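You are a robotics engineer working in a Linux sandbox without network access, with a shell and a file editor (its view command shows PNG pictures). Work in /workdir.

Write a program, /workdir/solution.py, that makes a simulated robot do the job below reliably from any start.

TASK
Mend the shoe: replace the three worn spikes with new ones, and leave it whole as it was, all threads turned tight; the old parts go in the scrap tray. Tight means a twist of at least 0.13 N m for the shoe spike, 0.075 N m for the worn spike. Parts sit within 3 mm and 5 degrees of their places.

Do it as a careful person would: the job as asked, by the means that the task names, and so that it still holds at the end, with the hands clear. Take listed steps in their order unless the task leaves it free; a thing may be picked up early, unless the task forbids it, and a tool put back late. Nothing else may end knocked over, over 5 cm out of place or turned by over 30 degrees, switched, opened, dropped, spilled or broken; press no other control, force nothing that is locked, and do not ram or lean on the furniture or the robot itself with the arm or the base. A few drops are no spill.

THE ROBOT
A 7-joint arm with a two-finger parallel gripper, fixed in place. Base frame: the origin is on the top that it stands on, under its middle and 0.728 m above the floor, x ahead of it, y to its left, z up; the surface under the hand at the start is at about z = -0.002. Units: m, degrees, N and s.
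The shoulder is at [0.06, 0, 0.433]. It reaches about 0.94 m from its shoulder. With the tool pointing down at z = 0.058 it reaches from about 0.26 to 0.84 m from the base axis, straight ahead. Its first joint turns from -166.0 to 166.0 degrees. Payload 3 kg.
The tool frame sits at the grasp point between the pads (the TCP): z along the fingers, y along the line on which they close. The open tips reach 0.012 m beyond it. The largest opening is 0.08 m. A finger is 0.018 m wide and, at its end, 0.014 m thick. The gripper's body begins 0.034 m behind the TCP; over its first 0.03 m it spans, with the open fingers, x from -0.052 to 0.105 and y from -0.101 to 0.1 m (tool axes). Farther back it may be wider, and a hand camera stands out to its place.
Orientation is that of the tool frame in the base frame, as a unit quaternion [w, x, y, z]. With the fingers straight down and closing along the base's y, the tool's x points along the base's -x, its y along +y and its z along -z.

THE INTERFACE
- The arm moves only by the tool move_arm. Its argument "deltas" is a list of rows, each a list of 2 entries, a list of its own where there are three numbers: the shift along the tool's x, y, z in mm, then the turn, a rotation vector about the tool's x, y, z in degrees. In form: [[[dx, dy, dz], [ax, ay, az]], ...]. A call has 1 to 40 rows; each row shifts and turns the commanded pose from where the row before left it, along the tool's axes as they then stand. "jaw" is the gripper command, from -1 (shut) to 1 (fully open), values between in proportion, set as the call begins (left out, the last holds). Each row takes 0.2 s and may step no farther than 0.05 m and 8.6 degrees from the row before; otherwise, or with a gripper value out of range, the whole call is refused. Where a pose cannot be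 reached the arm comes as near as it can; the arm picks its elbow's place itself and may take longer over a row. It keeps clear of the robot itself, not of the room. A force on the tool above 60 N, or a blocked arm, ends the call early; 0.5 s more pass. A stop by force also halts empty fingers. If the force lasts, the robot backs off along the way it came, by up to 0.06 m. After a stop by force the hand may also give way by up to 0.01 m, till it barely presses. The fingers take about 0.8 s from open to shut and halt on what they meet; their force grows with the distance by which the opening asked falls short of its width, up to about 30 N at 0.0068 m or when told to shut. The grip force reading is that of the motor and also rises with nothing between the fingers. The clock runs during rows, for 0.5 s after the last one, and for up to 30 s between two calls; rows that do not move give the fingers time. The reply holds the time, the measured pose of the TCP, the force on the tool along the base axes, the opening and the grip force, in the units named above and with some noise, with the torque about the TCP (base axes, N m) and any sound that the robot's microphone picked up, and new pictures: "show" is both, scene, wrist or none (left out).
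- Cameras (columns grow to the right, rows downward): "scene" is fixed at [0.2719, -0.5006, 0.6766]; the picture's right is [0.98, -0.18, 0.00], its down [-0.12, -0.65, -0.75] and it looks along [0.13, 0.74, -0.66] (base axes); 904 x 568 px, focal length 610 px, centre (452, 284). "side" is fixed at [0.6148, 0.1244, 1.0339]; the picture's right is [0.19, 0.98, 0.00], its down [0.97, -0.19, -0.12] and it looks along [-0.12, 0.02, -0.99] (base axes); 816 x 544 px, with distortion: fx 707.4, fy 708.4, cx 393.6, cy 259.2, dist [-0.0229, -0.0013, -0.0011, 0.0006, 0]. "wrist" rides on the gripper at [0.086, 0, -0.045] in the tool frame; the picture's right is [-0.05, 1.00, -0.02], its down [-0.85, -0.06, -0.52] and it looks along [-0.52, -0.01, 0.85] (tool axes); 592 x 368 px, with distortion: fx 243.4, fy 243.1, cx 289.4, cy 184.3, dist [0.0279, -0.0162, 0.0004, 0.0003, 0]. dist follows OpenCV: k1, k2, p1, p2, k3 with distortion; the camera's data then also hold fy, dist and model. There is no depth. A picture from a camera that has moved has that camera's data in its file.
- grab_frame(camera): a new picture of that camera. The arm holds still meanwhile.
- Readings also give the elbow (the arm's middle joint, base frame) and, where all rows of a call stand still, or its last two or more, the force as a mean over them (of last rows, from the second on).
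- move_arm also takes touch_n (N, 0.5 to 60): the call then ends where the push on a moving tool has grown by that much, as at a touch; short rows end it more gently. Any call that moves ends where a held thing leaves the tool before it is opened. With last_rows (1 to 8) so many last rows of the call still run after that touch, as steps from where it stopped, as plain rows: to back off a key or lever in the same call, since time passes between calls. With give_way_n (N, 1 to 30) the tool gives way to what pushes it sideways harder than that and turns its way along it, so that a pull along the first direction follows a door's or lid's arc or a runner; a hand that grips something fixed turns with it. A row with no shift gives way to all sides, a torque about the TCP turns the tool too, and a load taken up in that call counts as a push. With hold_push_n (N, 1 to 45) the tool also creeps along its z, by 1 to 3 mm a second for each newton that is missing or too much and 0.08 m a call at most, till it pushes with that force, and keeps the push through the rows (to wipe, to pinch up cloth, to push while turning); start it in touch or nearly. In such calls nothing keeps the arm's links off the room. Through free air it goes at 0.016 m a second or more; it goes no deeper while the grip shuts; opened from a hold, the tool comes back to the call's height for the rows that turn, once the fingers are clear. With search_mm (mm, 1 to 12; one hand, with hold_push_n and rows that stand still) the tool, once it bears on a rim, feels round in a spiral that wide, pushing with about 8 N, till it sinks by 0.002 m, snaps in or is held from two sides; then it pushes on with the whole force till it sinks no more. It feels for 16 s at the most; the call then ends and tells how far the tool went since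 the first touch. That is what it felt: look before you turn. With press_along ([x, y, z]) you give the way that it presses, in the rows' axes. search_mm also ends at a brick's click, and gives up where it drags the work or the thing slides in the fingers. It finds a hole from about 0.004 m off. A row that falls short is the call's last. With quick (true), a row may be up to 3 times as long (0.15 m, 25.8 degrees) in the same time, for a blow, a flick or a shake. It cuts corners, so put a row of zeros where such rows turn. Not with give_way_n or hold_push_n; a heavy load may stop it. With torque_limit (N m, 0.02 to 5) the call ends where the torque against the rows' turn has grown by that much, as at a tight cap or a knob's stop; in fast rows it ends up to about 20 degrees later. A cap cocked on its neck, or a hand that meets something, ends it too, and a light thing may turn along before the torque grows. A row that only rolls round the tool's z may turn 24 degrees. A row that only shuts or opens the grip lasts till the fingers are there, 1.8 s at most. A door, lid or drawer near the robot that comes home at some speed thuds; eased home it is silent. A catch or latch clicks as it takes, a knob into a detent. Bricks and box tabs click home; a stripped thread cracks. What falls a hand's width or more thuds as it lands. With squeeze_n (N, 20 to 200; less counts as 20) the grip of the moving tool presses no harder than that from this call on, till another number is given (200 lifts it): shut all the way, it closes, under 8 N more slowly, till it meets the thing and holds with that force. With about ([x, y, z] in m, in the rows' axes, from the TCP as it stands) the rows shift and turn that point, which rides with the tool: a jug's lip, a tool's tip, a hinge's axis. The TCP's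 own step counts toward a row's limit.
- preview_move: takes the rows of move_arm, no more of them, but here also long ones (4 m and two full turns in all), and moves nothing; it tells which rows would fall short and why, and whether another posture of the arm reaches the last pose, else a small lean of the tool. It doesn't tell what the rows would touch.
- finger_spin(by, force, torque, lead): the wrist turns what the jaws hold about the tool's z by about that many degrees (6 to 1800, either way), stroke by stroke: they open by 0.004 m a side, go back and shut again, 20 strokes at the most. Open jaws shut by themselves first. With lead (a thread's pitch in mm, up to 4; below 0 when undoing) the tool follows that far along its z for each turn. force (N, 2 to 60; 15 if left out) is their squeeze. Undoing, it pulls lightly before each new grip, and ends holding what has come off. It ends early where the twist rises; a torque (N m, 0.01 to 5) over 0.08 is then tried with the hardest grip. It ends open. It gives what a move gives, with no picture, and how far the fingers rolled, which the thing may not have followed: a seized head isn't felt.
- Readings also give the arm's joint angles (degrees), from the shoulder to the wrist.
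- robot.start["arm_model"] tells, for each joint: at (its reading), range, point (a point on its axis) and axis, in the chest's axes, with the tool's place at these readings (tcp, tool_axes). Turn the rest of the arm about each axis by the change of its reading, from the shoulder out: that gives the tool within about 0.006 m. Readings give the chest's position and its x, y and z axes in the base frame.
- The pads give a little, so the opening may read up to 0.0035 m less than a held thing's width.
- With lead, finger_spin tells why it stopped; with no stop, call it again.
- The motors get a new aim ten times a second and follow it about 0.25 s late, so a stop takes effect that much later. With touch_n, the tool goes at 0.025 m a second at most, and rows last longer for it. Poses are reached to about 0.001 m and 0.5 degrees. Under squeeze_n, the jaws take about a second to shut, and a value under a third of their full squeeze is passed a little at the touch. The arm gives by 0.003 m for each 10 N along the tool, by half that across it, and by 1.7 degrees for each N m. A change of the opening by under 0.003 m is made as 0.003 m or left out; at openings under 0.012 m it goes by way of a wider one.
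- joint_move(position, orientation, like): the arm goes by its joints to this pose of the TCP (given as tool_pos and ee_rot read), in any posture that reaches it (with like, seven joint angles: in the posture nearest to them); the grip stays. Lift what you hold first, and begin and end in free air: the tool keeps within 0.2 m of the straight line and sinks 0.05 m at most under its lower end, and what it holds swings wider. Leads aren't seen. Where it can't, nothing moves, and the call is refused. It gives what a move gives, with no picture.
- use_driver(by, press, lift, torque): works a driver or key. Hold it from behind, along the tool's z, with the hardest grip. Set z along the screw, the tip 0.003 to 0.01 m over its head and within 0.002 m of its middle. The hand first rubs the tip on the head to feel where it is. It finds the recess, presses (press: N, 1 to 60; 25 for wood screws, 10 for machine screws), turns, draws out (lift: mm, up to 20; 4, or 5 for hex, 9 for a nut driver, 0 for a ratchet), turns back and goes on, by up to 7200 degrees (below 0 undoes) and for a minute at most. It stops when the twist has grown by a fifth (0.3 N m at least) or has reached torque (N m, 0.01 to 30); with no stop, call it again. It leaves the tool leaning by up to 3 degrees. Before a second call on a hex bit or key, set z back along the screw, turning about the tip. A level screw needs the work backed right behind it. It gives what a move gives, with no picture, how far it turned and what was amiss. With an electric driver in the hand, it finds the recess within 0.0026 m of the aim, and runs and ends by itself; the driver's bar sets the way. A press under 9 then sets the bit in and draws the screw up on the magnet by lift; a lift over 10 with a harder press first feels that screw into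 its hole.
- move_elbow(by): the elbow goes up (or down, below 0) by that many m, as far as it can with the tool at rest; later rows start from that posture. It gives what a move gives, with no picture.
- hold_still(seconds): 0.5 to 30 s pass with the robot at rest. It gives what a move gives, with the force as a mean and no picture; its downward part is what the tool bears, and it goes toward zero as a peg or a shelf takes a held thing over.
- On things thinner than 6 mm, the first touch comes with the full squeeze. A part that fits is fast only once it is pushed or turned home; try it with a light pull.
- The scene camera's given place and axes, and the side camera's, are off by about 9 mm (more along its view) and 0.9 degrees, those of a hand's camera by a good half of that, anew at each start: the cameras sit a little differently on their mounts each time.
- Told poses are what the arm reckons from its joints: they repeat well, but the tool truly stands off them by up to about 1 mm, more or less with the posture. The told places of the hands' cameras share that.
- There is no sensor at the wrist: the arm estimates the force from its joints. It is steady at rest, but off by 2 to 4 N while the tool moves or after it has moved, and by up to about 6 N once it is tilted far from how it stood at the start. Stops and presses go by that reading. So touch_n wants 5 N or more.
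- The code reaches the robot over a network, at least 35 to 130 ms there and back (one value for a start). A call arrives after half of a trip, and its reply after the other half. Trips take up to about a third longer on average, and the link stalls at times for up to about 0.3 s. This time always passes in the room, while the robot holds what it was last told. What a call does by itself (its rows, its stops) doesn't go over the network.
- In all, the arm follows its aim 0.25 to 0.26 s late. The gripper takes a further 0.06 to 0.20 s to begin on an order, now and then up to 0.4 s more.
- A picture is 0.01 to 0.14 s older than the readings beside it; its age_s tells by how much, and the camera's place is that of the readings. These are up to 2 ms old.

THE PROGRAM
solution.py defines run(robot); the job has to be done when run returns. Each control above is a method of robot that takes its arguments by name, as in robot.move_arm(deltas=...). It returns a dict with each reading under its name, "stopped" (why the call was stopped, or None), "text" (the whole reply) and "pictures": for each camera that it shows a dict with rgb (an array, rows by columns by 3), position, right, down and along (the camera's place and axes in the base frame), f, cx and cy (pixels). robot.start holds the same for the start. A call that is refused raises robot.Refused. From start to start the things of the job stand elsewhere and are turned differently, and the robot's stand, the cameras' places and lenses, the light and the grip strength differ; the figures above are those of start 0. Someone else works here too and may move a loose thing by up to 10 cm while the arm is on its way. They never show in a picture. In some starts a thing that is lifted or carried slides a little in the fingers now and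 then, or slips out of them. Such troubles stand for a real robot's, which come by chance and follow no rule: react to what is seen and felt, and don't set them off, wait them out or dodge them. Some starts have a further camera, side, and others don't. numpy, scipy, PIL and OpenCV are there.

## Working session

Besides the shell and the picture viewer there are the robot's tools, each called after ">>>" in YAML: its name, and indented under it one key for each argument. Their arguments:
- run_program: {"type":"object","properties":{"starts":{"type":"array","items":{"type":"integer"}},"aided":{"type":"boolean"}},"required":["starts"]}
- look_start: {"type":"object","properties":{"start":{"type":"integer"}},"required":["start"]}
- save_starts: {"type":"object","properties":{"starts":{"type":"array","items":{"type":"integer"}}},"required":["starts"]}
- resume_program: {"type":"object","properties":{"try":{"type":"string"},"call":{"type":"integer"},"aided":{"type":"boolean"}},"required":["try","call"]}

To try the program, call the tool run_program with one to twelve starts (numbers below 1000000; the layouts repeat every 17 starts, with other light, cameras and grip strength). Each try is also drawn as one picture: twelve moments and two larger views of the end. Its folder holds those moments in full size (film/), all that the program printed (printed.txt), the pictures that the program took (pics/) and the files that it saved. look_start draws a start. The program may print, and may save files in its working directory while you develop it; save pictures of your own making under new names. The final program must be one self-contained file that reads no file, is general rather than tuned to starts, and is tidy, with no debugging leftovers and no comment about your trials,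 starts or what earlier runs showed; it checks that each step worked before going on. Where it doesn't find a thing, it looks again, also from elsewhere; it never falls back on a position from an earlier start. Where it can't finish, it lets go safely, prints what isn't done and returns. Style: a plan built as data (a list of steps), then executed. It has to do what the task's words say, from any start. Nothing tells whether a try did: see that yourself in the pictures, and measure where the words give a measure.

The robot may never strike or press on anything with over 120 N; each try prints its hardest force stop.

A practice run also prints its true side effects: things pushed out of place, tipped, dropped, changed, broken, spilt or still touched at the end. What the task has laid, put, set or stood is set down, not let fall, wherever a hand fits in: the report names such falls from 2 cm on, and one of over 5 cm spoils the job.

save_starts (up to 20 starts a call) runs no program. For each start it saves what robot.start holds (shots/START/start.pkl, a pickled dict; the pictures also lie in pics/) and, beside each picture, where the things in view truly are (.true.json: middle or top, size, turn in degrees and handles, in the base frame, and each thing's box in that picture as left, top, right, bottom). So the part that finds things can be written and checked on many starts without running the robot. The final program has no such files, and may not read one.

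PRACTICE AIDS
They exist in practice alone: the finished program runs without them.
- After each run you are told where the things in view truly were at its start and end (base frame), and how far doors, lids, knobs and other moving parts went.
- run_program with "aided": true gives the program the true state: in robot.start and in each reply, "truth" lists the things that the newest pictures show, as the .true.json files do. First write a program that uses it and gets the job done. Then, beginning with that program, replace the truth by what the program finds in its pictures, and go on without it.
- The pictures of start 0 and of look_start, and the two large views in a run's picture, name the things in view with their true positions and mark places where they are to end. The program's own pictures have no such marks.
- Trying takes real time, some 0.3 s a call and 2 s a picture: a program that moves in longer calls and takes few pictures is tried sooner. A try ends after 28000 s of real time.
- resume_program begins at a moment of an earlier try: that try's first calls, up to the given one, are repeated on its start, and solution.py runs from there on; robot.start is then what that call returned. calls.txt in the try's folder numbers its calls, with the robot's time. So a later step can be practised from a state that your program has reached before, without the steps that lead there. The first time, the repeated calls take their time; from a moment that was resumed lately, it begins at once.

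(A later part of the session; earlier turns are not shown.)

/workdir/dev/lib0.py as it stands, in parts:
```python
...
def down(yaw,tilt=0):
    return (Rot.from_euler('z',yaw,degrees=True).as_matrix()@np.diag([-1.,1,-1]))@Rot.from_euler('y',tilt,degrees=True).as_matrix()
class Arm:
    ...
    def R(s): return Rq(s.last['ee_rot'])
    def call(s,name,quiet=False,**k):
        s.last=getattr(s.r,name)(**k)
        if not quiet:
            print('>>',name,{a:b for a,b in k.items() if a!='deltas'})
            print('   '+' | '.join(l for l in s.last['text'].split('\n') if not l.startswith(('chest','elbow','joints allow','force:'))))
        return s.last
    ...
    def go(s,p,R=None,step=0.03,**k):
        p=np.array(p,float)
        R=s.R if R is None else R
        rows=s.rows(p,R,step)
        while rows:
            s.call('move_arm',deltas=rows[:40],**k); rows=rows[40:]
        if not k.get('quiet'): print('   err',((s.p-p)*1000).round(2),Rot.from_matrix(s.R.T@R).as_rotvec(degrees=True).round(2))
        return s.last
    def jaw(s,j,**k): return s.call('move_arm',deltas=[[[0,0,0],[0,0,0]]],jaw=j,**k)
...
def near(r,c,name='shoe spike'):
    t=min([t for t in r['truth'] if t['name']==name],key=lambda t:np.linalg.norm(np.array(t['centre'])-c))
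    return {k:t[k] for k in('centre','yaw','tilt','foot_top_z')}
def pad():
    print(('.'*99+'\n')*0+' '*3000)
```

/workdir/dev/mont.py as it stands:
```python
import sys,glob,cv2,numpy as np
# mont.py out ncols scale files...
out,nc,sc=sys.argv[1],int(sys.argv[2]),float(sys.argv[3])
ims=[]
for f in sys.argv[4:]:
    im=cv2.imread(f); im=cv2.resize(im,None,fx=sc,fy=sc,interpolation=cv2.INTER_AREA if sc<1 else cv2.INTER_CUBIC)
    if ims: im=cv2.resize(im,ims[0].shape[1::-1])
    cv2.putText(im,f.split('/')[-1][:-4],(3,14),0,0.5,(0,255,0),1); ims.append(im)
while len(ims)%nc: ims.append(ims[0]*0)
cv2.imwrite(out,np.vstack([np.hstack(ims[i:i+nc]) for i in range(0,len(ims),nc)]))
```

```bash
cd /workdir; ls runs; cat runs/005*/printed.txt | sed 's/  */ /g' | cut -c1-420; python3 dev/mont.py view/m.png 2 1 $(ls runs/005*/pics/*scene.png | tail -3)
```

```text
002_start0
003_start0
004_start0
005_start0
{'stopped': None, 'text': 'would fall short: row 2 (row 2: the arm is stretched; short by 0.213 m and 0.0 degrees; no clear posture reaches the last pose from here)', 'would fall short': 'row 2 (row 2: the arm is stretched; short by 0.213 m and 0.0 degrees; no clear posture reaches the last pose from here)', 'truth': [{'name': 'shoe spike', 'centre': [0.456, 0.077, 0.126], 'size': [0.02, 0.02, 0.013], 'yaw': -140.0, 
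{'stopped': None, 'text': 'every row is in reach', 'every row is in reach': '', 'truth': [{'name': 'shoe spike', 'centre': [0.456, 0.077, 0.126], 'size': [0.02, 0.02, 0.013], 'yaw': -140.0, 'tilt': 0, 'foot_top_z': [0.119, 0.132]}, {'name': 'shoe spike', 'centre': [0.471, 0.123, 0.137], 'size': [0.02, 0.02, 0.013], 'yaw': 35.0, 'tilt': 0, 'foot_top_z': [0.13, 0.143]}, {'name': 'shoe spike', 'centre': [0.503, 0.085, 0
6 [1, 0, 0] [ 6. 0.5 14.7] [0.5, 2.2, 1.1] {'centre': [0.477, 0.124, 0.129], 'yaw': 35.0, 'tilt': 0, 'foot_top_z': [0.123, 0.136]}
6 [0, 1, 0] [ 0. 5.4 14.9] [1.0, 0.5, 1.8] {'centre': [0.471, 0.128, 0.129], 'yaw': 35.0, 'tilt': 0, 'foot_top_z': [0.123, 0.136]}
4 [1, 0, 0] [ 4.5 -0.3 14.8] [2.2, -0.8, 1.3] {'centre': [0.475, 0.123, 0.129], 'yaw': 36.0, 'tilt': 0, 'foot_top_z': [0.123, 0.136]}
4 [0, 1, 0] [ 0. 4. 14.8] [1.2, 1.3, 2.0] {'centre': [0.471, 0.127, 0.129], 'yaw': 35.0, 'tilt': 1, 'foot_top_z': [0.123, 0.136]}
3 [1, 0, 0] [ 1.2 0. 14.3] [-0.5, 3.6, 3.0] {'centre': [0.471, 0.123, 0.129], 'yaw': 35.0, 'tilt': 0, 'foot_top_z': [0.122, 0.135]}
3 [0, 1, 0] [-0.2 2.8 15.2] [1.4, 2.3, 1.6] {'centre': [0.47, 0.126, 0.13], 'yaw': 35.0, 'tilt': 0, 'foot_top_z': [0.123, 0.136]}
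2.5 [1, 0, 0] [ 1.5 -0.1 14.5] [-2.1, 1.6, 2.0] {'centre': [0.471, 0.123, 0.129], 'yaw': 52.0, 'tilt': 0, 'foot_top_z': [0.122, 0.135]}
2.5 [0, 1, 0] [-0.4 2.3 15.4] [0.9, 2.8, 1.4] {'centre': [0.469, 0.125, 0.129], 'yaw': 52.0, 'tilt': 0, 'foot_top_z': [0.123, 0.136]}
2 [1, 0, 0] [ 1.8 0. 14.6] [1.7, 1.8, 2.3] {'centre': [0.471, 0.123, 0.129], 'yaw': 52.0, 'tilt': 0, 'foot_top_z': [0.122, 0.135]}
2 [0, 1, 0] [ 0.6 -0.2 14.6] [0.6, -2.0, 1.9] {'centre': [0.471, 0.123, 0.129], 'yaw': 46.0, 'tilt': 0, 'foot_top_z': [0.122, 0.135]}
1.5 [1, 0, 0] [-0.2 0.2 17.4] [1.5, 0.1, 1.0] {'centre': [0.471, 0.123, 0.129], 'yaw': 46.0, 'tilt': 0, 'foot_top_z': [0.122, 0.135]}
1.5 [0, 1, 0] [-0.6 0.1 18.4] [1.4, -2.7, 1.3] {'centre': [0.471, 0.123, 0.129], 'yaw': 45.0, 'tilt': 0, 'foot_top_z': [0.122, 0.135]}
1 [1, 0, 0] [-0.7 0.1 18.7] [3.4, 1.4, -0.5] {'centre': [0.471, 0.123, 0.129], 'yaw': 45.0, 'tilt': 0, 'foot_top_z': [0.122, 0.135]}
1 [0, 1, 0] [-0.5 0. 18.9] [2.8, -1.5, -0.7] {'centre': [0.471, 0.123, 0.129], 'yaw': 45.0, 'tilt': 0, 'foot_top_z': [0.122, 0.135]}
0.5 [1, 0, 0] [-0.4 0. 19.1] [2.8, 1.2, -0.6] {'centre': [0.471, 0.123, 0.129], 'yaw': 45.0, 'tilt': 0, 'foot_top_z': [0.122, 0.135]}
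0.5 [0, 1, 0] [-0.4 -0.1 19.3] [2.4, 0.9, 1.3] {'centre': [0.471, 0.123, 0.129], 'yaw': 45.0, 'tilt': 0, 'foot_top_z': [0.122, 0.135]}
0 [1, 0, 0] [-0.6 -0.1 19.5] [0.1, 0.5, -0.3] {'centre': [0.471, 0.123, 0.129], 'yaw': 45.0, 'tilt': 0, 'foot_top_z': [0.122, 0.135]}
0 [0, 1, 0] [-0.6 0. 19.9] [-8.6, -1.2, -3.7] {'centre': [0.471, 0.123, 0.129], 'yaw': 46.0, 'tilt': 0, 'foot_top_z': [0.122, 0.135]}
>> finger_spin {'by': 720, 'lead': 3.0, 'force': 30, 'torque': 0.2}
 clock: 204.7 | tool_pos: [0.471, 0.1228, 0.1419] | ee_rot: [0.006, -0.184, 0.983, 0.0] | mean force: [3.31, 2.09, 1.29] | wrist_torque: [-0.28, 0.39, 0.0] | finger_gap: 0.0296 | grip_force: 0.1 | joint angles: [15.0, 18.5, 1.2, 149.6, -2.5, 11.2, -2.7] | fingers rolled: 372.0 | strokes: 5 | stopped: the twist at the wrist rose to the torque asked for
{'centre': [0.471, 0.123, 0.126], 'yaw': 25.0, 'tilt': 0, 'foot_top_z': [0.119, 0.132]}
undo shoe spike 0.04 [-0.1 0.1 -0.1] 26.0 stopped in row 2: the torque grew by the amount asked; the commanded pose is now the measured one
undo shoe spike 0.06 [-0. 0.1 -2.5] 29.0 stopped in row 6: the torque grew by the amount asked; the commanded pose is now the measured one
undo shoe spike 0.08 [ 0.1 0. -0.3] 30.0 stopped in row 3: the torque grew by the amount asked; the commanded pose is now the measured one
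undo shoe spike 0.1 [ 0. 0. -0.5] 30.0 stopped in row 3: the torque grew by the amount asked; the commanded pose is now the measured one
undo shoe spike 0.13 [ 0. 0. -11.9] 42.0 None
undo shoe spike 0.04 [ 0.1 -0. -0.2] -140.0 stopped in row 3: the torque grew by the amount asked; the commanded pose is now the measured one
undo shoe spike 0.06 [ 0.3 0.1 -12. ] -127.0 None
undo worn spike 0.04 [ 0.1 -0. -0.3] -140.0 stopped in row 4: the torque grew by the amount asked; the commanded pose is now the measured one
undo worn spike 0.06 [ 0. -0. -0.3] -140.0 stopped in row 3: the torque grew by the amount asked; the commanded pose is now the measured one
undo worn spike 0.08 [-0. -0. -0.3] -140.0 stopped in row 4: the torque grew by the amount asked; the commanded pose is now the measured one
undo worn spike 0.1 [-0.1 -0. -0.3] -139.0 stopped in row 4: the torque grew by the amount asked; the commanded pose is now the measured one
undo worn spike 0.13 [ 0.1 -0. -0.6] -139.0 stopped in row 4: the torque grew by the amount asked; the commanded pose is now the measured one
undo worn spike 0.16 [-0.5 0.2 -0.1] -139.0 stopped in row 3: the torque grew by the amount asked; the commanded pose is now the measured one
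undo worn spike 0.2 [ -0. -0. -11.8] -127.0 None
>> joint_move {'position': [0.4, 0.1, 0.3], 'orientation': [np.float64(0.0), np.float64(-0.17364817766693033), np.float64(0.9848077530122081), np.float64(0.0)], 'like': [15, 0, 0, 150, 0, 30, 0]}
 clock: 304.7 | tool_pos: [0.3998, 0.1001, 0.2998] | ee_rot: [0.0, -0.174, 0.985, 0.0] | wrist_torque: [-0.14, 0.08, -0.09] | finger_gap: 0.0796 | grip_force: 0.0 | joint angles: [15.5, -21.0, 1.0, 162.8, 0.7, 38.1, -4.1]
>> joint_move {'position': [0.4, 0.1, 0.3], 'orientation': [np.float64(0.0), np.float64(-0.17364817766693033), np.float64(0.9848077530122081), np.float64(0.0)], 'like': [-30, 20, 40, 150, -40, 30, 0]}
 clock: 305.5 | tool_pos: [0.3998, 0.1001, 0.3] | ee_rot: [0.001, -0.175, 0.985, 0.0] | wrist_torque: [-0.15, 0.08, -0.1] | finger_gap: 0.0796 | grip_force: 0.0 | joint angles: [15.5, -21.0, 1.0, 162.8, 0.7, 38.2, -4.2]
>> move_elbow {'by': 0.1}
 clock: 306.4 | tool_pos: [0.3998, 0.1001, 0.2999] | ee_rot: [0.001, -0.175, 0.985, 0.0] | wrist_torque: [-0.12, 0.08, -0.09] | finger_gap: 0.0796 | grip_force: 0.1 | joint angles: [15.5, -21.0, 1.0, 162.8, 0.7, 38.2, -4.2] | out of reach, approached as far as the arm can: row 1
 
```

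```bash
cd /workdir; cat dev/lib0.py > solution.py; cat >> solution.py <<'E'
def run(robot):
    a=Arm(robot)
    a.call('hold_still',seconds=0.5,quiet=True)
    s=np.array([0.471,0.123,0.126])
    def tq(n=16):
        v=[a.call('hold_still',seconds=0.5,quiet=True)['wrist_torque'][2] for i in range(n)]
        return round(np.mean(v),3),round(np.std(v),3)
    def yaw(): return round(np.degrees(np.arctan2(-a.R[1,0],-a.R[0,0])),1)
    def sweep(s,name,steps):
        for d in steps:
            r=a.call('move_arm',deltas=[[[0,0,0],[0,0,d]]],quiet=True)
            t0=r['wrist_torque'][2]; y0=near(r,s,name)['yaw']
            t=tq()
            print(name,d,'hand',yaw(),'tq',t0,*t,'yaw',y0,near(a.last,s,name)['yaw'])
    a.go(s+[0,0,0.005],down(0),touch_n=6,step=0.001,quiet=True)
    r=a.call('finger_spin',by=720,lead=3.0,force=30,torque=0.2)
    print(near(r,s),tq(),near(a.last,s))
    a.jaw(-1,quiet=True)
    print(near(a.last,s),tq(),near(a.last,s))
    sweep(s,'shoe spike',[0.5]*8+[-0.5]*12+[-2]*6+[2]*12)
    a.jaw(-0.2,quiet=True)
    print(near(a.last,s),tq(),near(a.last,s))
    s=np.array([0.536, 0.115, 0.126])
    a.go(a.p+[0,0,0.03],quiet=True)
    a.go(s+[0,0,0.04],down(0),quiet=True)
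    a.go(s+[0,0,0.0115],down(0),quiet=True)
    print(tq())
    a.jaw(-1,quiet=True)
    sweep(s,'shoe spike',[0]+[1]*8+[-1]*12)
    a.jaw(-0.2,quiet=True)
    pad()
E
```

```text
(no output)
```

>>> resume_program:
  try: "004_start0"
  call: 27
  aided: true

```text
start 0: the program ran to its end; ended at 1274 s after 1077 calls; force stops 0; side effects: the hand isn't clear of spike; picture: runs/006_start0/film.png
truly, at the start (base frame, m): shoe spike middle [0.456, 0.077, 0.126], turned -140.0 degrees; shoe spike middle [0.403, -0.151, 0.004], turned 35.0 degrees; shoe spike middle [0.503, 0.085, 0.126], turned -140.0 degrees; shoe spike middle [0.507, 0.15, 0.126], turned -140.0 degrees; shoe spike middle [0.536, 0.115, 0.126], turned -140.0 degrees; shoe spike middle [0.329, 0.197, 0.004], turned -67.0 degrees; shoe spike middle [0.339, 0.119, 0.004], turned -105.0 degrees; worn spike middle [0.593, 0.22, 0.126], turned -140.0 degrees; worn spike middle [0.471, 0.123, 0.126], turned -140.0 degrees; worn spike middle [0.621, 0.187, 0.126], turned -140.0 degrees; spike scrap top [0.669, 0.345, 0.001], turned -130.0 degrees; spike block middle [0.379, -0.016, 0.004], turned -84.0 degrees
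truly, at the end (base frame, m): shoe spike middle [0.456, 0.077, 0.126], turned -140.0 degrees; shoe spike middle [0.471, 0.123, 0.126], turned 6.0 degrees; shoe spike middle [0.503, 0.085, 0.126], turned -140.0 degrees; shoe spike middle [0.507, 0.15, 0.126], turned -140.0 degrees; shoe spike middle [0.536, 0.115, 0.126], turned -132.0 degrees; shoe spike middle [0.329, 0.197, 0.004], turned -67.0 degrees; shoe spike middle [0.339, 0.119, 0.004], turned -105.0 degrees; worn spike middle [0.593, 0.22, 0.126], turned -140.0 degrees; worn spike middle [0.67, 0.345, 0.008], turned -6.0 degrees; worn spike middle [0.621, 0.187, 0.126], turned -140.0 degrees; spike scrap top [0.669, 0.345, 0.001], turned -130.0 degrees; spike block middle [0.379, -0.016, 0.004], turned -84.0 degrees; scrap tray middle [0.669, 0.345, 0.007], turned -130.0 degrees
```

```bash
cd /workdir; cat runs/006*/printed.txt | sed 's/  */ /g; s/shoe spike //; s/np.float64//g' | cut -c1-420
```

```text
>> finger_spin {'by': 720, 'lead': 3.0, 'force': 30, 'torque': 0.2}
 clock: 124.5 | tool_pos: [0.4714, 0.1229, 0.1366] | ee_rot: [0.0, -0.091, 0.996, -0.001] | mean force: [-0.08, 2.49, 0.99] | wrist_torque: [-0.2, 0.02, -0.01] | finger_gap: 0.0302 | grip_force: 0.1 | joint angles: [16.4, 19.6, 0.1, 148.9, -0.7, 11.5, 6.8] | fingers rolled: 397.0 | strokes: 5 | stopped: the twist at the wrist rose to the torque asked for
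{'centre': [0.471, 0.123, 0.126], 'yaw': 7.0, 'tilt': 0, 'foot_top_z': [0.119, 0.132]} ((-0.006), (0.006)) {'centre': [0.471, 0.123, 0.126], 'yaw': 7.0, 'tilt': 0, 'foot_top_z': [0.119, 0.132]}
{'centre': [0.471, 0.123, 0.126], 'yaw': 7.0, 'tilt': 0, 'foot_top_z': [0.119, 0.132]} ((0.012), (0.008)) {'centre': [0.471, 0.123, 0.126], 'yaw': 7.0, 'tilt': 0, 'foot_top_z': [0.119, 0.132]}
0.5 hand 10.1 tq 0.09 0.076 0.009 yaw 7.0 7.0
0.5 hand 9.6 tq 0.12 0.087 0.01 yaw 6.0 6.0
0.5 hand 9.2 tq 0.22 0.218 0.034 yaw 6.0 6.0
0.5 hand 8.8 tq 0.31 0.25 0.034 yaw 6.0 6.0
0.5 hand 7.9 tq 0.29 0.16 0.022 yaw 6.0 6.0
0.5 hand 7.6 tq 0.3 0.235 0.042 yaw 6.0 6.0
0.5 hand 7.3 tq 0.32 0.274 0.035 yaw 6.0 6.0
0.5 hand 6.4 tq 0.44 0.254 0.035 yaw 6.0 6.0
-0.5 hand 6.9 tq 0.03 0.066 0.024 yaw 7.0 7.0
-0.5 hand 7.2 tq 0.06 0.094 0.021 yaw 7.0 7.0
-0.5 hand 7.8 tq 0.06 0.089 0.017 yaw 7.0 7.0
-0.5 hand 8.3 tq 0.03 0.079 0.016 yaw 7.0 7.0
-0.5 hand 8.7 tq 0.0 0.052 0.029 yaw 8.0 8.0
-0.5 hand 9.1 tq 0.01 0.056 0.023 yaw 8.0 8.0
-0.5 hand 9.9 tq -0.03 0.022 0.016 yaw 9.0 9.0
-0.5 hand 10.2 tq -0.05 0.018 0.019 yaw 9.0 9.0
-0.5 hand 10.7 tq -0.04 0.014 0.024 yaw 9.0 9.0
-0.5 hand 11.3 tq -0.02 0.02 0.022 yaw 10.0 10.0
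-0.5 hand 11.7 tq 0.01 0.029 0.016 yaw 10.0 10.0
-0.5 hand 12.2 tq -0.05 -0.002 0.021 yaw 10.0 10.0
-2 hand 14.4 tq -0.07 -0.013 0.018 yaw 12.0 12.0
-2 hand 16.1 tq 0.0 0.038 0.023 yaw 14.0 14.0
-2 hand 18.4 tq -0.01 0.027 0.012 yaw 16.0 16.0
-2 hand 20.1 tq -0.02 -0.002 0.009 yaw 18.0 18.0
-2 hand 22.1 tq -0.06 -0.018 0.016 yaw 20.0 20.0
-2 hand 24.5 tq 0.02 0.056 0.014 yaw 22.0 22.0
2 hand 22.5 tq 0.13 0.105 0.009 yaw 20.0 20.0
2 hand 20.6 tq 0.05 0.039 0.008 yaw 18.0 18.0
2 hand 18.6 tq 0.07 0.044 0.009 yaw 16.0 16.0
2 hand 16.6 tq 0.12 0.107 0.012 yaw 14.0 14.0
2 hand 14.6 tq 0.18 0.133 0.021 yaw 12.0 12.0
2 hand 12.6 tq 0.12 0.088 0.016 yaw 10.0 10.0
2 hand 10.6 tq 0.08 0.056 0.012 yaw 8.0 8.0
2 hand 8.5 tq 0.15 0.134 0.015 yaw 6.0 6.0
2 hand 6.7 tq 0.3 0.152 0.053 yaw 6.0 6.0
2 hand 4.4 tq 0.4 0.101 0.053 yaw 6.0 6.0
2 hand 2.4 tq 0.37 0.118 0.022 yaw 6.0 6.0
2 hand 0.6 tq 0.36 0.228 0.042 yaw 6.0 6.0
{'centre': [0.471, 0.123, 0.126], 'yaw': 6.0, 'tilt': 0, 'foot_top_z': [0.119, 0.132]} ((0.119), (0.006)) {'centre': [0.471, 0.123, 0.126], 'yaw': 6.0, 'tilt': 0, 'foot_top_z': [0.119, 0.132]}
((0.076), (0.006))
0 hand 0.1 tq 0.03 -0.008 0.034 yaw -140.0 -140.0
1 hand -0.9 tq 0.05 0.003 0.031 yaw -140.0 -139.0
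1 hand -1.8 tq 0.02 -0.049 0.017 yaw -140.0 -139.0
1 hand -2.9 tq 0.11 0.012 0.008 yaw -140.0 -139.0
1 hand -3.7 tq 0.12 0.021 0.006 yaw -139.0 -139.0
1 hand -4.7 tq 0.05 0.034 0.009 yaw -140.0 -140.0
1 hand -5.7 tq 0.07 0.06 0.006 yaw -140.0 -140.0
1 hand -6.7 tq 0.38 0.098 0.006 yaw -140.0 -140.0
1 hand -7.7 tq 0.46 0.087 0.023 yaw -140.0 -140.0
-1 hand -6.7 tq -0.06 0.061 0.012 yaw -140.0 -140.0
-1 hand -5.7 tq -0.03 0.087 0.015 yaw -139.0 -139.0
-1 hand -4.7 tq -0.05 0.022 0.012 yaw -139.0 -139.0
-1 hand -3.7 tq -0.04 -0.026 0.009 yaw -138.0 -138.0
-1 hand -2.9 tq -0.09 -0.078 0.01 yaw -137.0 -137.0
-1 hand -1.9 tq -0.05 -0.026 0.018 yaw -137.0 -137.0
-1 hand -1.0 tq -0.06 -0.028 0.007 yaw -136.0 -136.0
-1 hand 0.0 tq -0.01 0.013 0.016 yaw -136.0 -136.0
-1 hand 1.1 tq 0.02 0.014 0.011 yaw -135.0 -135.0
-1 hand 1.9 tq 0.02 0.076 0.015 yaw -134.0 -134.0
-1 hand 3.0 tq 0.12 0.099 0.03 yaw -133.0 -132.0
-1 hand 4.2 tq 0.0 0.093 0.007 yaw -131.0 -131.0
 
```

View /workdir/view/m.png

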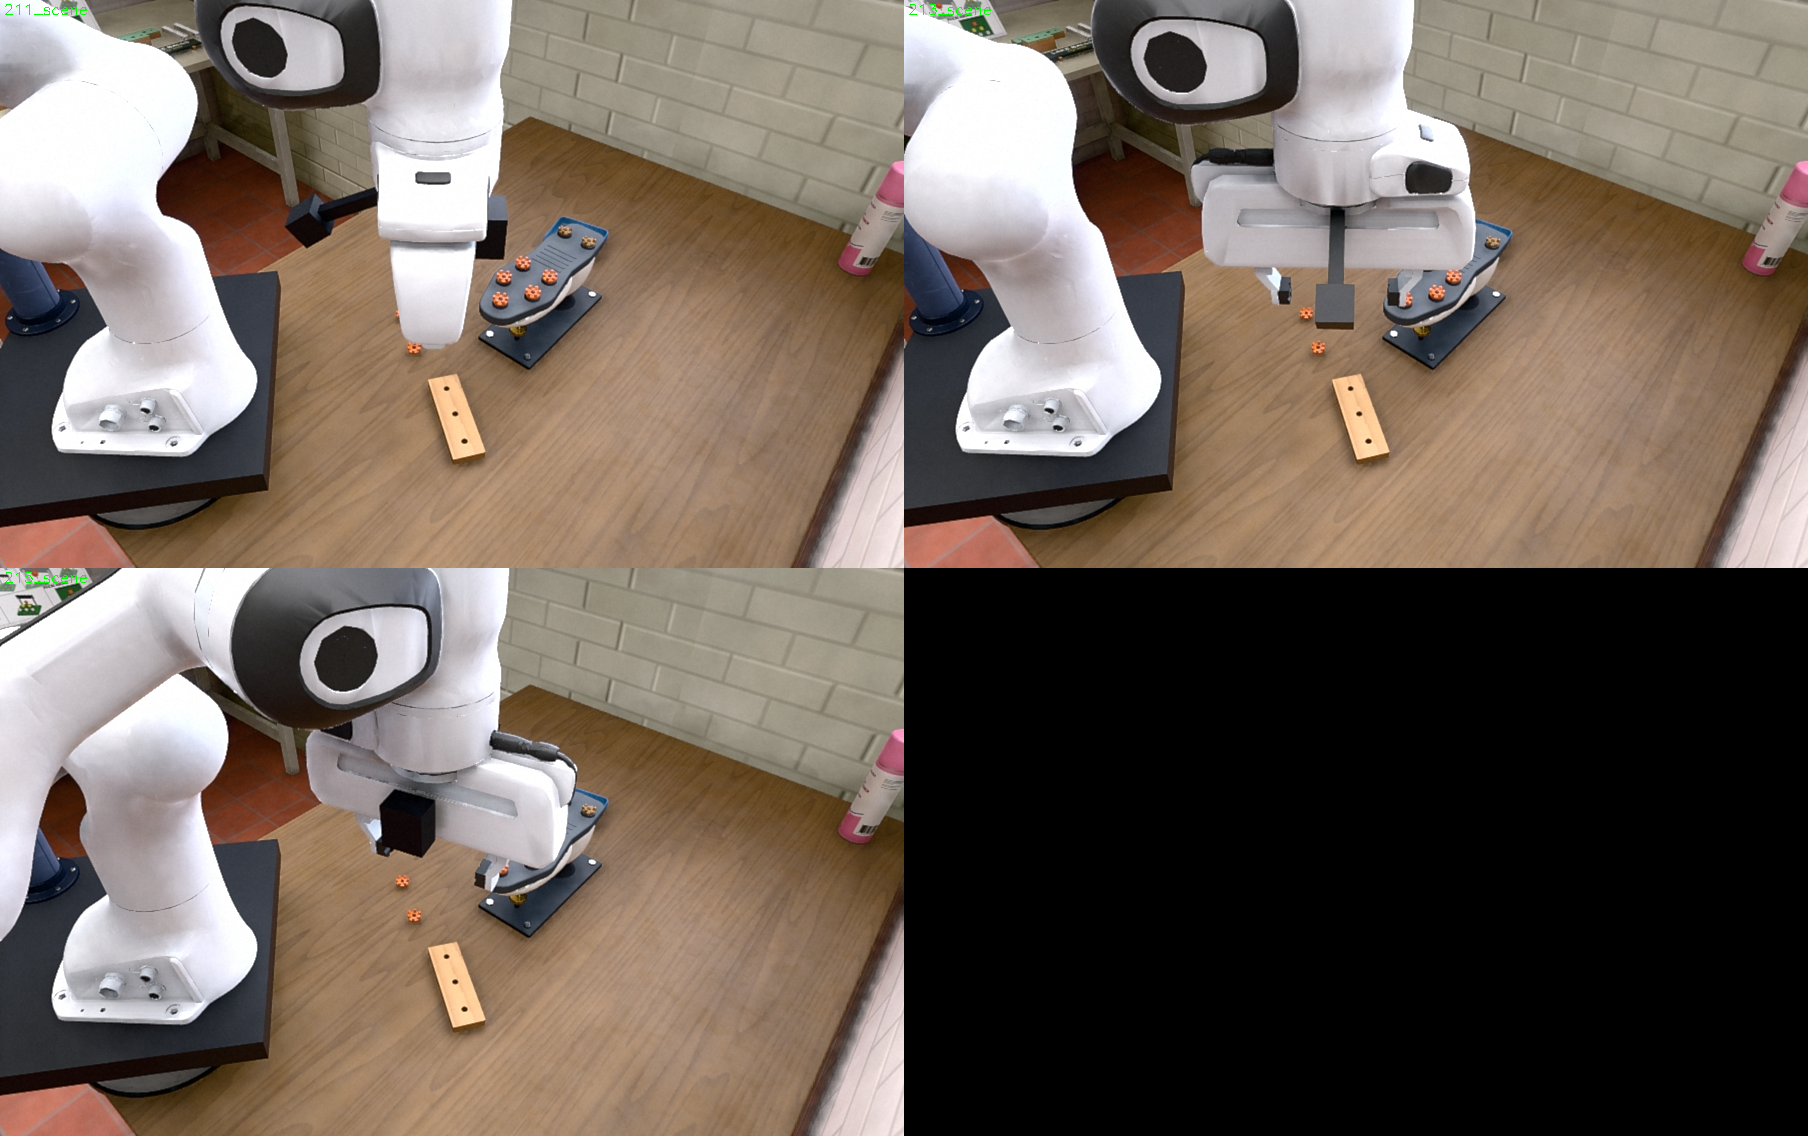

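```bash
cd /workdir
cat > dev/lib1.py <<'E'
import numpy as np, pickle, cv2
from scipy.spatial.transform import Rotation as Rot
SH=np.array([0.06,0,0.433]); UP=np.array([0,0,1.]); STILL=[[0,0,0],[0,0,0]]
def axes(yaw,lean=0):
    return Rot.from_euler('ZY',[yaw,180+lean],degrees=True).as_matrix()
def az(p): return np.degrees(np.arctan2(p[1]-SH[1],p[0]-SH[0]))
def unit(a): return np.array([np.cos(np.radians(a)),np.sin(np.radians(a)),0])
def polar(p,yaw,lean):
    return np.array([np.hypot(*(p-SH)[:2]),az(p),p[2],(yaw-az(p)+135)%360-135,lean])
def unpolar(q):
    p=SH+q[0]*unit(q[1]); p[2]=q[2]
    return p,axes(q[1]+q[3],q[4])
class Arm:
    def __init__(s,robot):
        s.r=robot; s.last=robot.start; s.pics=[]
        pic=robot.start['pictures']['wrist']
        s.cp=s.R.T@(pic['position']-s.p); ca=s.R.T@pic['along']; s.nadir=np.degrees(np.arctan2(-ca[0],ca[2]))
    @property
    def p(s): return np.array(s.last['tool_pos'])
    @property
    def R(s): return Rot.from_quat(np.roll(s.last['ee_rot'],-1)).as_matrix()
    @property
    def yaw(s): return np.degrees(np.arctan2(-s.R[0,1],s.R[1,1]))
    @property
    def lean(s): return np.degrees(np.arctan2(s.R[2,0],-s.R[2,2]))
    def call(s,name,**k):
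        r=s.last=getattr(s.r,name)(**k)
        ex=[l for l in r['text'].split('\n') if not l.startswith(('chest','elbow','joint','force:','clock','tool_pos','ee_rot','mean f','wrist_t','finger_gap','grip_f','strokes'))]
        if ex: print('  ',r['clock'],name,{a:b for a,b in k.items() if a!='deltas'},r['tool_pos'],r['finger_gap'],ex)
        return r
    def rows(s,way,step=0.035):
        p0,R0=s.p,s.R; q0=polar(p0,s.yaw,s.lean); out=[]
        for w in way:
            q1=polar(*w); d=q1-q0
            L=np.linalg.norm([d[0],np.radians(d[1])*max(q0[0],q1[0]),d[2]])
            n=int(max(1,np.ceil(L/step),np.ceil(np.hypot(d[1]+d[3],d[4])/7.5)))
            for i in range(n):
                p,R=unpolar(q0+d*(i+1)/n)
                out.append([(R0.T@(p-p0)*1000).tolist(),Rot.from_matrix(R0.T@R).as_rotvec(degrees=True).tolist()])
                p0,R0=p,R
            q0=q1
        return out
    def can(s,*way):
        rows=s.rows(way)
        k=int(np.ceil(len(rows)/40)); out=[]
        for i in range(0,len(rows),k):
            p=np.zeros(3);R=Rot.identity()
            for t,r in rows[i:i+k]:
                p=p+R.apply(t); R=R*Rot.from_rotvec(r,degrees=True)
            out.append([p.tolist(),R.as_rotvec(degrees=True).tolist()])
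        r=s.r.preview_move(deltas=out)
        if 'would fall short' in r: print('   preview',np.round(polar(*way[-1]),2),r['text'][-150:]); return False
        return True
    def go(s,*way,step=0.035,**k):
        rows=s.rows(way,step)
        while rows:
            r=s.call('move_arm',deltas=rows[:40],**k); rows=rows[40:]
            if r['stopped']: break
        return r
    def exact(s,w):
        e=[]
        for i in range(3):
            s.go(w); e.append(((s.p-w[0])*1000).round(1).tolist())
            if np.linalg.norm(s.p-w[0])<0.0004: break
        print('   exact',e)
    def jaw(s,gap): return s.call('move_arm',deltas=[STILL],jaw=gap/0.04-1)
    def snap(s,tag,cam='wrist',**k):
        r=s.r.grab_frame(camera=cam)
        p=dict(r['pictures'][cam]); p['rgb']=cv2.imencode('.png',p['rgb'])[1]
        s.pics.append(dict(tag=tag,cam=cam,pic=p,truth=r.get('truth'),last={k:v for k,v in s.last.items() if k not in('pictures','truth')},**k))
        return r
    def view(s,c,yaw,lean): return (c-axes(yaw,lean)@s.cp,yaw,lean)
E
cat dev/lib1.py > solution.py; cat >> solution.py <<'E'
def run(robot):
    a=Arm(robot)
    try: job(a,robot)
    finally:
        pickle.dump(a.pics,open('pics.pkl','wb')); print(' '*3000)
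def job(a,robot):
    def things(name,r=None): return [t for t in (r or a.last)['truth'] if t['name']==name]
    def near(name,c,r=None): return min(things(name,r),key=lambda t:np.linalg.norm(np.array(t['centre'])-c))
    def held(name,tag):
        r=a.snap('held',what=tag)
        if not things(name,r): print('HELD none'); return
        t=near(name,a.p,r)
        print('HELD',tag,a.last['clock'],(a.R.T@(t['centre']-a.p)*1000).round(),'tilt',t['tilt'],'gap',a.last['finger_gap'],a.last['grip_force'])
        return t
    on=[t for t in robot.start['truth'] if t['name'] in('shoe spike','worn spike') and t['centre'][2]>0.06]
    S=np.mean([t['centre'] for t in on],0); D=on[0]['size'][0]; top=on[0]['foot_top_z'][1]
    gz=top-0.33*D+0.012
    A=az(S)
    a.go((np.r_[a.p[:2],0.42],a.yaw,0))
    a.go((np.r_[S[:2],0.42],A,0))
    for rho in np.linspace(-105,195,8):
        w=a.view(np.r_[S[:2],0.5]-0.13*unit(A+rho),A+rho,a.nadir)
        if a.can(w):
            a.go(w,w); a.snap('survey'); print(rho,a.last['joint angles'])
    a.go((np.r_[S[:2],0.42],A+90,0))
    T={(t['name'],tuple(t.get('centre',t.get('top')))):t for p in a.pics for t in p['truth']}
    print('THINGS',[(k,t['size']) for k,t in T.items() if not(k[0] in('shoe spike','worn spike') and k[1][2]>0.06)])
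    tall=[t for t in T.values() if 'foot_top_z' in t and t['foot_top_z'][1]>0.17]
    def free(p,m=0.17): return all(np.linalg.norm((p-t['centre'])[:2])>m for t in tall)
    for rho,lean in ((180,0),(90,10),(0,0),(-90,10)):
        w=a.view(np.r_[S[:2],top+0.19]-0.09*unit(A+rho),A+rho,lean)
        if a.can(w): a.go(w,w); a.snap('calib')
    loose=[np.array(k[1]) for k in T if k[0]=='shoe spike' and k[1][2]<0.06]
    def travel(w,z=None):
        z=z or (0.36 if any(np.linalg.norm((S-t['centre'])[:2])<0.4 for t in tall) else 0.22)
        z=max(z,w[0][2])
        return (np.r_[a.p[:2],max(z,a.p[2])],a.yaw,a.lean),(np.r_[w[0][:2],z],w[1],w[2]),w
    for i,c in enumerate(loose[:3]):
        for rho in ((-60,20,100,180) if i%2==0 else (180,100,20,-60)):
            w=a.view(np.r_[c[:2],0.30]-0.06*unit(az(c)+rho),az(c)+rho,a.nadir-12)
            if free(w[0],0.2) and a.can(*travel(w)): a.go(*travel(w),w); a.snap('local',idx=i,target=c)
    seats=[]
    for n,t in enumerate([t for t in on if t['name']=='worn spike']):
        s=np.r_[t['centre'][:2],gz]; y0=az(s)-15
        if not free(s): continue
        a.go(*travel((s+0.04*UP,y0,0)),jaw=(D+0.008)/0.04-1)
        a.exact((s+0.03*UP,y0,0)); a.snap('hover',target=s)
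        a.go((s,y0,0),touch_n=8)
        for i in range(6):
            r=a.call('finger_spin',by=-120,lead=-3,force=30)
            if r['stopped'] and 'come off' in r['stopped']: break
            a.go((s+0.001*(i+1)*UP,y0,0))
        held('worn spike','off')
        a.go((a.p+0.04*UP,a.yaw,0)); held('worn spike','lifted')
        seats.append(s)
        r=a.snap('scene','scene')
        tr=things('spike scrap',r) or [t for t in T.values() if t['name']=='spike scrap']
        tp=np.array(tr[0]['top']); print('TRAY',tp)
        ya=np.degrees(np.arctan2(*(S-tp)[1::-1]))
        if (ya-az(tp)+135)%360-135>195 or (ya-az(tp)+135)%360-135<-105: ya+=180
        tp=tp+unit(ya)*0.028*(n-1)
        a.go(*travel((tp+0.06*UP,ya,0))); held('worn spike','tray')
        if a.last['finger_gap']>0.01:
            a.go((tp+0.03*UP,ya,0),touch_n=8); a.go((tp+0.014*UP,ya,0),touch_n=6,step=0.002)
        a.jaw(D+0.008)
        a.go((tp+0.08*UP,ya,0)); a.snap('tray')
    for s,c in zip(seats,loose):
        d=min(np.linalg.norm((c-t['centre'])[:2]) for t in on)
        if d<0.1 or np.linalg.norm(c[:2])>0.8 or not free(c): continue
        q=min(on,key=lambda t:np.linalg.norm((c-t['centre'])[:2]))['centre']
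        ya=np.degrees(np.arctan2(*(q-c)[1::-1]))
        if d>0.2: ya=az(c)+(0 if np.linalg.norm(c[:2])>0.36 else 180)
        if not a.can(*travel((c+0.0115*UP,ya,0))): continue
        a.go(*travel((c+0.08*UP,ya,0)),jaw=0.1); r=a.snap('pick1',target=c)
        c2=np.array(near('shoe spike',c,r)['centre'])
        if np.linalg.norm(c2-c)>0.002: print('MOVED',c,c2)
        c=c2
        if c[2]>0.05: continue
        g=c+(gz-S[2])*UP
        a.exact((g+0.03*UP,ya,0)); a.snap('pick2',target=c)
        a.go((g,ya,0),touch_n=8); a.jaw(0); held('shoe spike','gripped')
        a.go((a.p+0.05*UP,ya,0)); held('shoe spike','lifted')
        y0=az(s)+105
        a.go(*travel((s+0.03*UP,y0,0))); held('shoe spike','over')
        if a.last['finger_gap']<0.01: a.snap('scene','scene'); continue
        a.exact((s+0.012*UP,y0,0))
        a.go((s-0.002*UP,y0,0),touch_n=6,step=0.001); held('shoe spike','touch')
        for i in range(6):
            r=a.call('finger_spin',by=120,lead=3,force=30,torque=0.22)
            t=near('shoe spike',s); print('   spike',t['centre'],t['yaw'],t['tilt'])
            if r['stopped']: break
            a.go((s+0.001*max(0,2-i)*UP,y0,0))
        a.go((a.p+0.04*UP,a.yaw,0)); a.snap('done',target=s)
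    a.go((np.r_[a.p[:2],0.36],a.yaw,0),jaw=1)
E
cp solution.py dev/collect.py
```

```text
(no output)
```

>>> run_program:
  starts: [1,2,5]
  aided: true

```text
start 1: the program ran to its end; ended at 469 s after 197 calls; force stops 0; side effects: none; picture: runs/007_start1/film.png
truly, at the start (base frame, m): shoe spike middle [0.331, -0.208, -0.001], turned -14.0 degrees; shoe spike middle [0.616, -0.195, 0.152], turned -50.0 degrees; shoe spike middle [0.553, -0.309, -0.001], turned -73.0 degrees; shoe spike middle [0.581, -0.151, 0.152], turned -50.0 degrees; shoe spike middle [0.843, -0.069, -0.001], turned 154.0 degrees; shoe spike middle [0.493, -0.043, 0.152], turned -50.0 degrees; shoe spike middle [0.534, -0.008, 0.152], turned -50.0 degrees; worn spike middle [0.673, -0.215, 0.152], turned -50.0 degrees; worn spike middle [0.626, -0.113, 0.152], turned -50.0 degrees; worn spike middle [0.664, -0.155, 0.152], turned -50.0 degrees; spike scrap top [0.404, 0.135, -0.004], turned -34.0 degrees
truly, at the end (base frame, m): shoe spike middle [0.673, -0.215, 0.152], turned 53.0 degrees; shoe spike middle [0.616, -0.195, 0.152], turned -50.0 degrees; shoe spike middle [0.626, -0.113, 0.152], turned -95.0 degrees; shoe spike middle [0.581, -0.151, 0.152], turned -50.0 degrees; shoe spike middle [0.843, -0.069, -0.001], turned 154.0 degrees; shoe spike middle [0.493, -0.043, 0.152], turned -50.0 degrees; shoe spike middle [0.534, -0.008, 0.152], turned -50.0 degrees; worn spike middle [0.389, 0.157, 0.004], turned -68.0 degrees; worn spike middle [0.405, 0.135, 0.004], turned -76.0 degrees; worn spike middle [0.421, 0.112, 0.004], turned -69.0 degrees; spike scrap top [0.405, 0.135, -0.004], turned -34.0 degrees

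start 2: the program crashed; ended at 298 s after 137 calls; force stops 0; side effects: none; picture: runs/007_start2/film.png
truly, at the start (base frame, m): shoe spike middle [0.353, -0.521, 0.131], turned -84.0 degrees; shoe spike middle [0.552, -0.647, 0.003], turned -140.0 degrees; shoe spike middle [0.374, -0.475, 0.131], turned -84.0 degrees; shoe spike middle [0.319, -0.434, 0.131], turned -84.0 degrees; shoe spike middle [0.084, -0.332, 0.003], turned 27.0 degrees; shoe spike middle [0.308, -0.318, 0.131], turned -84.0 degrees; shoe spike middle [0.274, -0.565, 0.003], turned 101.0 degrees; worn spike middle [0.322, -0.481, 0.131], turned -84.0 degrees; worn spike middle [0.367, -0.429, 0.131], turned -84.0 degrees; worn spike middle [0.352, -0.313, 0.131], turned -84.0 degrees; spike scrap top [0.407, -0.219, 0.0], turned -105.0 degrees
truly, at the end (base frame, m): 
                                                                                                                                                                                                                                                                                                                                                                                                                                                                                                                                                                                                                                                                                                                                                                                                                                                                                                                                                                                                                                                                                                                                                                                                                                                                                                                                                                                                                                                                                                                                                        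                                                                                                                                                                                                                                               
Traceback (most recent call last):
  File "solution.py", line 75, in run
    try: job(a,robot)
         ~~~^^^^^^^^^
  File "solution.py", line 147, in job
    c2=np.array(near('shoe spike',c,r)['centre'])
                ~~~~^^^^^^^^^^^^^^^^^^
  File "solution.py", line 80, in near
    def near(name,c,r=None): return min(things(name,r),key=lambda t:np.linalg.norm(np.array(t['centre'])-c))
                                    ~~~^^^^^^^^^^^^^^^^^^^^^^^^^^^^^^^^^^^^^^^^^^^^^^^^^^^^^^^^^^^^^^^^^^^^^
ValueError: min() iterable argument is empty

start 5: the program ran to its end; ended at 315 s after 144 calls; force stops 0; side effects: none; picture: runs/007_start5/film.png
truly, at the start (base frame, m): shoe spike middle [0.288, 0.354, 0.152], turned -97.0 degrees; shoe spike middle [0.264, 0.408, 0.152], turned -97.0 degrees; shoe spike middle [0.325, 0.401, 0.152], turned -97.0 degrees; shoe spike middle [0.413, 0.431, 0.003], turned -111.0 degrees; shoe spike middle [0.101, 0.506, 0.003], turned -155.0 degrees; shoe spike middle [0.429, 0.274, 0.003], turned 143.0 degrees; shoe spike middle [0.344, 0.592, 0.152], turned -97.0 degrees; worn spike middle [0.291, 0.598, 0.152], turned -97.0 degrees; worn spike middle [0.272, 0.463, 0.152], turned -97.0 degrees; worn spike middle [0.329, 0.456, 0.152], turned -97.0 degrees; spike scrap top [0.162, 0.654, -0.001], turned 134.0 degrees; scrap tray middle [0.162, 0.654, 0.007], turned 134.0 degrees; wine bottle middle [0.395, 0.712, 0.149], turned 143.0 degrees
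truly, at the end (base frame, m): shoe spike middle [0.288, 0.354, 0.152], turned -97.0 degrees; shoe spike middle [0.264, 0.408, 0.152], turned -97.0 degrees; shoe spike middle [0.325, 0.401, 0.152], turned -97.0 degrees; shoe spike middle [0.413, 0.431, 0.003], turned -111.0 degrees; shoe spike middle [0.329, 0.456, 0.152], turned 86.0 degrees; shoe spike middle [0.429, 0.274, 0.003], turned 143.0 degrees; shoe spike middle [0.344, 0.592, 0.152], turned -97.0 degrees; worn spike middle [0.291, 0.598, 0.152], turned -97.0 degrees; worn spike middle [0.162, 0.654, 0.007], turned -139.0 degrees; worn spike middle [0.146, 0.676, 0.007], turned -128.0 degrees; spike scrap top [0.162, 0.654, -0.001], turned 134.0 degrees; wine bottle middle [0.395, 0.712, 0.149], turned 143.0 degrees; spike block middle [0.209, 0.233, 0.003], turned 22.0 degrees; scrap tray middle [0.162, 0.654, 0.007], turned 134.0 degrees
```

```bash
cd /workdir; grep -v "finger_spin" runs/007_start2/printed.txt | cut -c1-260 | head -50; grep -h "HELD\|MOVED" runs/007_start[15]/printed.txt | cut -c6-60 | tr '\n' ';'
```

```text
-105.0 [-76.5, -3.2, 20.0, 130.9, 50.5, 53.2, 72.9]
-62.142857142857146 [-76.1, 0.3, 16.6, 123.6, 32.7, 80.2, 46.4]
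-19.285714285714292 [-74.0, 4.3, 16.1, 116.2, 9.8, 96.6, 16.1]
23.571428571428555 [-71.2, 4.1, 16.8, 116.7, -14.2, 95.2, -18.0]
66.42857142857142 [-69.7, 0.5, 16.2, 123.5, -34.6, 77.9, -49.6]
109.28571428571428 [-69.8, -2.1, 12.9, 130.4, -49.9, 49.2, -76.8]
152.1428571428571 [-70.1, -0.5, 8.2, 133.6, -52.5, 17.2, -110.5]
195.0 [36.2, -31.7, -93.7, 132.4, -64.6, 16.8, -149.1]
THINGS [(('shoe spike', (0.552, -0.647, 0.003)), [0.021, 0.021, 0.013]), (('shoe spike', (0.084, -0.332, 0.003)), [0.021, 0.021, 0.013]), (('shoe spike', (0.274, -0.565, 0.003)), [0.021, 0.021, 0.013]), (('spike scrap', (0.407, -0.219, 0.0)), [0.098, 0.098]), 
   preview [  0.81 -52.98   0.21 -59.77  26.27] would fall short: row 11, 12 (row 11: the arm is stretched; short by 0.021 m and 3.0 degrees; no clear posture reaches the last pose from here)
   preview [  0.82 -52.91   0.21  20.16  26.27] l short: row 14, 15, 16, 17, 18, 19 (row 14: the arm is stretched; short by 0.004 m and 1.0 degrees; no clear posture reaches the last pose from here)
   preview [  0.82 -52.58   0.21  99.83  26.27] rt: row 24, 26 (row 24: joint 3 at its end (1 is at the shoulder); short by 0.008 m and 4.0 degrees; another posture of the arm reaches the last pose)
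   preview [  0.33 -85.33   0.21 179.46  26.27]  28, 29, 30 (row 25: joint 4, 7 at its end (1 is at the shoulder); short by 0.024 m and 1.0 degrees; another posture of the arm reaches the last pose)
   exact [[0.4, -0.2, 1.0], [-0.1, -0.1, -0.1]]
HELD none
HELD none
TRAY [ 0.407 -0.219  0.   ]
HELD tray 154.1 [-0.  1. 14.] tilt 0 gap 0.0195 34.3
   158.0 move_arm {'touch_n': 6} [0.4162, -0.1923, 0.0209] 0.0195 ["stopped in row 7: the force on the tool changed by as much as was asked; the commanded pose now lies on the row's line, as far along as the tool got"]
   exact [[1.0, 0.4, 0.0], [-0.8, 0.2, -0.5], [0.4, 0.2, 0.7]]
HELD none
HELD none
TRAY [ 0.407 -0.219  0.   ]
HELD none
   226.4 move_arm {'touch_n': 6} [0.4071, -0.2192, 0.0186] 0.0198 ["stopped in row 8: the force on the tool changed by as much as was asked; the commanded pose now lies on the row's line, as far along as the tool got"]
   exact [[0.1, 1.0, 0.2], [0.1, -0.5, 0.1], [-0.1, -0.2, -0.1]]
HELD none
HELD none
TRAY [ 0.407 -0.219  0.   ]
HELD none
   286.5 move_arm {'touch_n': 6} [0.3985, -0.2457, 0.0229] 0.0195 ["stopped in row 6: the force on the tool changed by as much as was asked; the commanded pose now lies on the row's line, as far along as the tool got"]
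                                                                                                                                                                                                                                                                    
Traceback (most recent call last):
  File "solution.py", line 75, in run
    try: job(a,robot)
         ~~~^^^^^^^^^
  File "solution.py", line 147, in job
    c2=np.array(near('shoe spike',c,r)['centre'])
                ~~~~^^^^^^^^^^^^^^^^^^
  File "solution.py", line 80, in near
    def near(name,c,r=None): return min(things(name,r),key=lambda t:np.linalg.norm(np.array(t['centre'])-c))
                                    ~~~^^^^^^^^^^^^^^^^^^^^^^^^^^^^^^^^^^^^^^^^^^^^^^^^^^^^^^^^^^^^^^^^^^^^^
ValueError: min() iterable argument is empty
off 147.6 [-0. -0. 11.] tilt 0 gap 0.0239 29.0;lifted 148.7 [-0.  0. 11.] tilt 0 gap 0.0239 29.3;tray 155.3 [-1. -1. 10.] tilt 0 gap 0.0239 29.2;off 229.2 [ 1.  0. 11.] tilt 0 gap 0.0244 28.7;lifted 230.2 [-0. -0. 10.] tilt 0 gap 0.0242 29.3;tray 237.0 [-1. -0. 10.] tilt 0 gap 0.0242 29.5;off 311.6 [ 0.  0. 11.] tilt 0 gap 0.0239 28.9;lifted 312.6 [ 0.  0. 11.] tilt 0 gap 0.0239 29.0;tray 318.6 [-0.  0. 11.] tilt 0 gap 0.0239 28.8;gripped 335.0 [-1. -0. 12.] tilt 0 gap 0.0242 33.9;lifted 336.0 [-1.  1. 12.] tilt 1 gap 0.0242 34.3;over 342.0 [-1. -0. 12.] tilt 1 gap 0.0242 34.2;touch 345.9 [-0.  0. 12.] tilt 0 gap 0.0239 34.1;gripped 406.2 [-0. -0. 11.] tilt 0 gap 0.0239 33.8;lifted 407.3 [-0. -1. 11.] tilt 0 gap 0.0239 34.0;over 410.7 [ 0.  1. 11.] tilt 1 gap 0.0239 34.0;touch 415.5 [ 0. -0. 12.] tilt 0 gap 0.0239 33.6;off 163.7 [ 0.  0. 11.] tilt 0 gap 0.024 25.2;lifted 164.8 [-1.  0. 11.] tilt 0 gap 0.0234 60.5;tray 169.8 [ 0.  1. 11.] tilt 0 gap 0.0234 60.4;off 232.3 [ 1.  0.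 11.] tilt 0 gap 0.0236 25.3;lifted 233.4 [-0. -0. 11.] tilt 0 gap 0.0232 61.3;tray 239.0 [ 1.  1. 11.] tilt 1 gap 0.0232 62.0;gripped 259.9 [ 0.  0. 11.] tilt 0 gap 0.023 63.9;lifted 261.0 [ 0.  0. 12.] tilt 0 gap 0.023 63.8;over 269.4 [-0.  0. 12.] tilt 0 gap 0.023 64.3;touch 273.0 [-0.  0. 11.] tilt 0 gap 0.0233 64.0;
```

```bash
cd /workdir; cat > dev/data.py <<'E'
import pickle,cv2,glob,numpy as np
def load(run):
    P=pickle.load(open(glob.glob(f'/workdir/runs/{run}/pics.pkl')[-1],'rb'))
    for p in P: p['pic']['rgb']=cv2.imdecode(p['pic']['rgb'],1)
    return P
def sheet(ims,nc,out='/workdir/view/m.png',sc=1,labels=None):
    ims=[cv2.resize(np.ascontiguousarray(i[...,::-1]) if i.ndim==3 else cv2.cvtColor(i,8),None,fx=sc,fy=sc,interpolation=cv2.INTER_AREA if sc<1 else cv2.INTER_CUBIC) for i in ims]
    ims=[cv2.resize(i,ims[0].shape[1::-1]) for i in ims]
    if labels:
        for i,l in zip(ims,labels): cv2.putText(i,str(l),(3,13),0,0.45,(0,255,0),1)
    while len(ims)%nc: ims.append(ims[0]*0)
    cv2.imwrite(out,np.vstack([np.hstack(ims[i:i+nc]) for i in range(0,len(ims),nc)]))
E
cd dev; python3 -c "
from data import *
P=load('007_start5')
Q=[p for p in P if p['tag'] in('survey','calib','local')][:16]
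sheet([p['pic']['rgb'] for p in Q],4,sc=0.75,labels=[p['tag'] for p in Q])"
```

```text
(no output)
```

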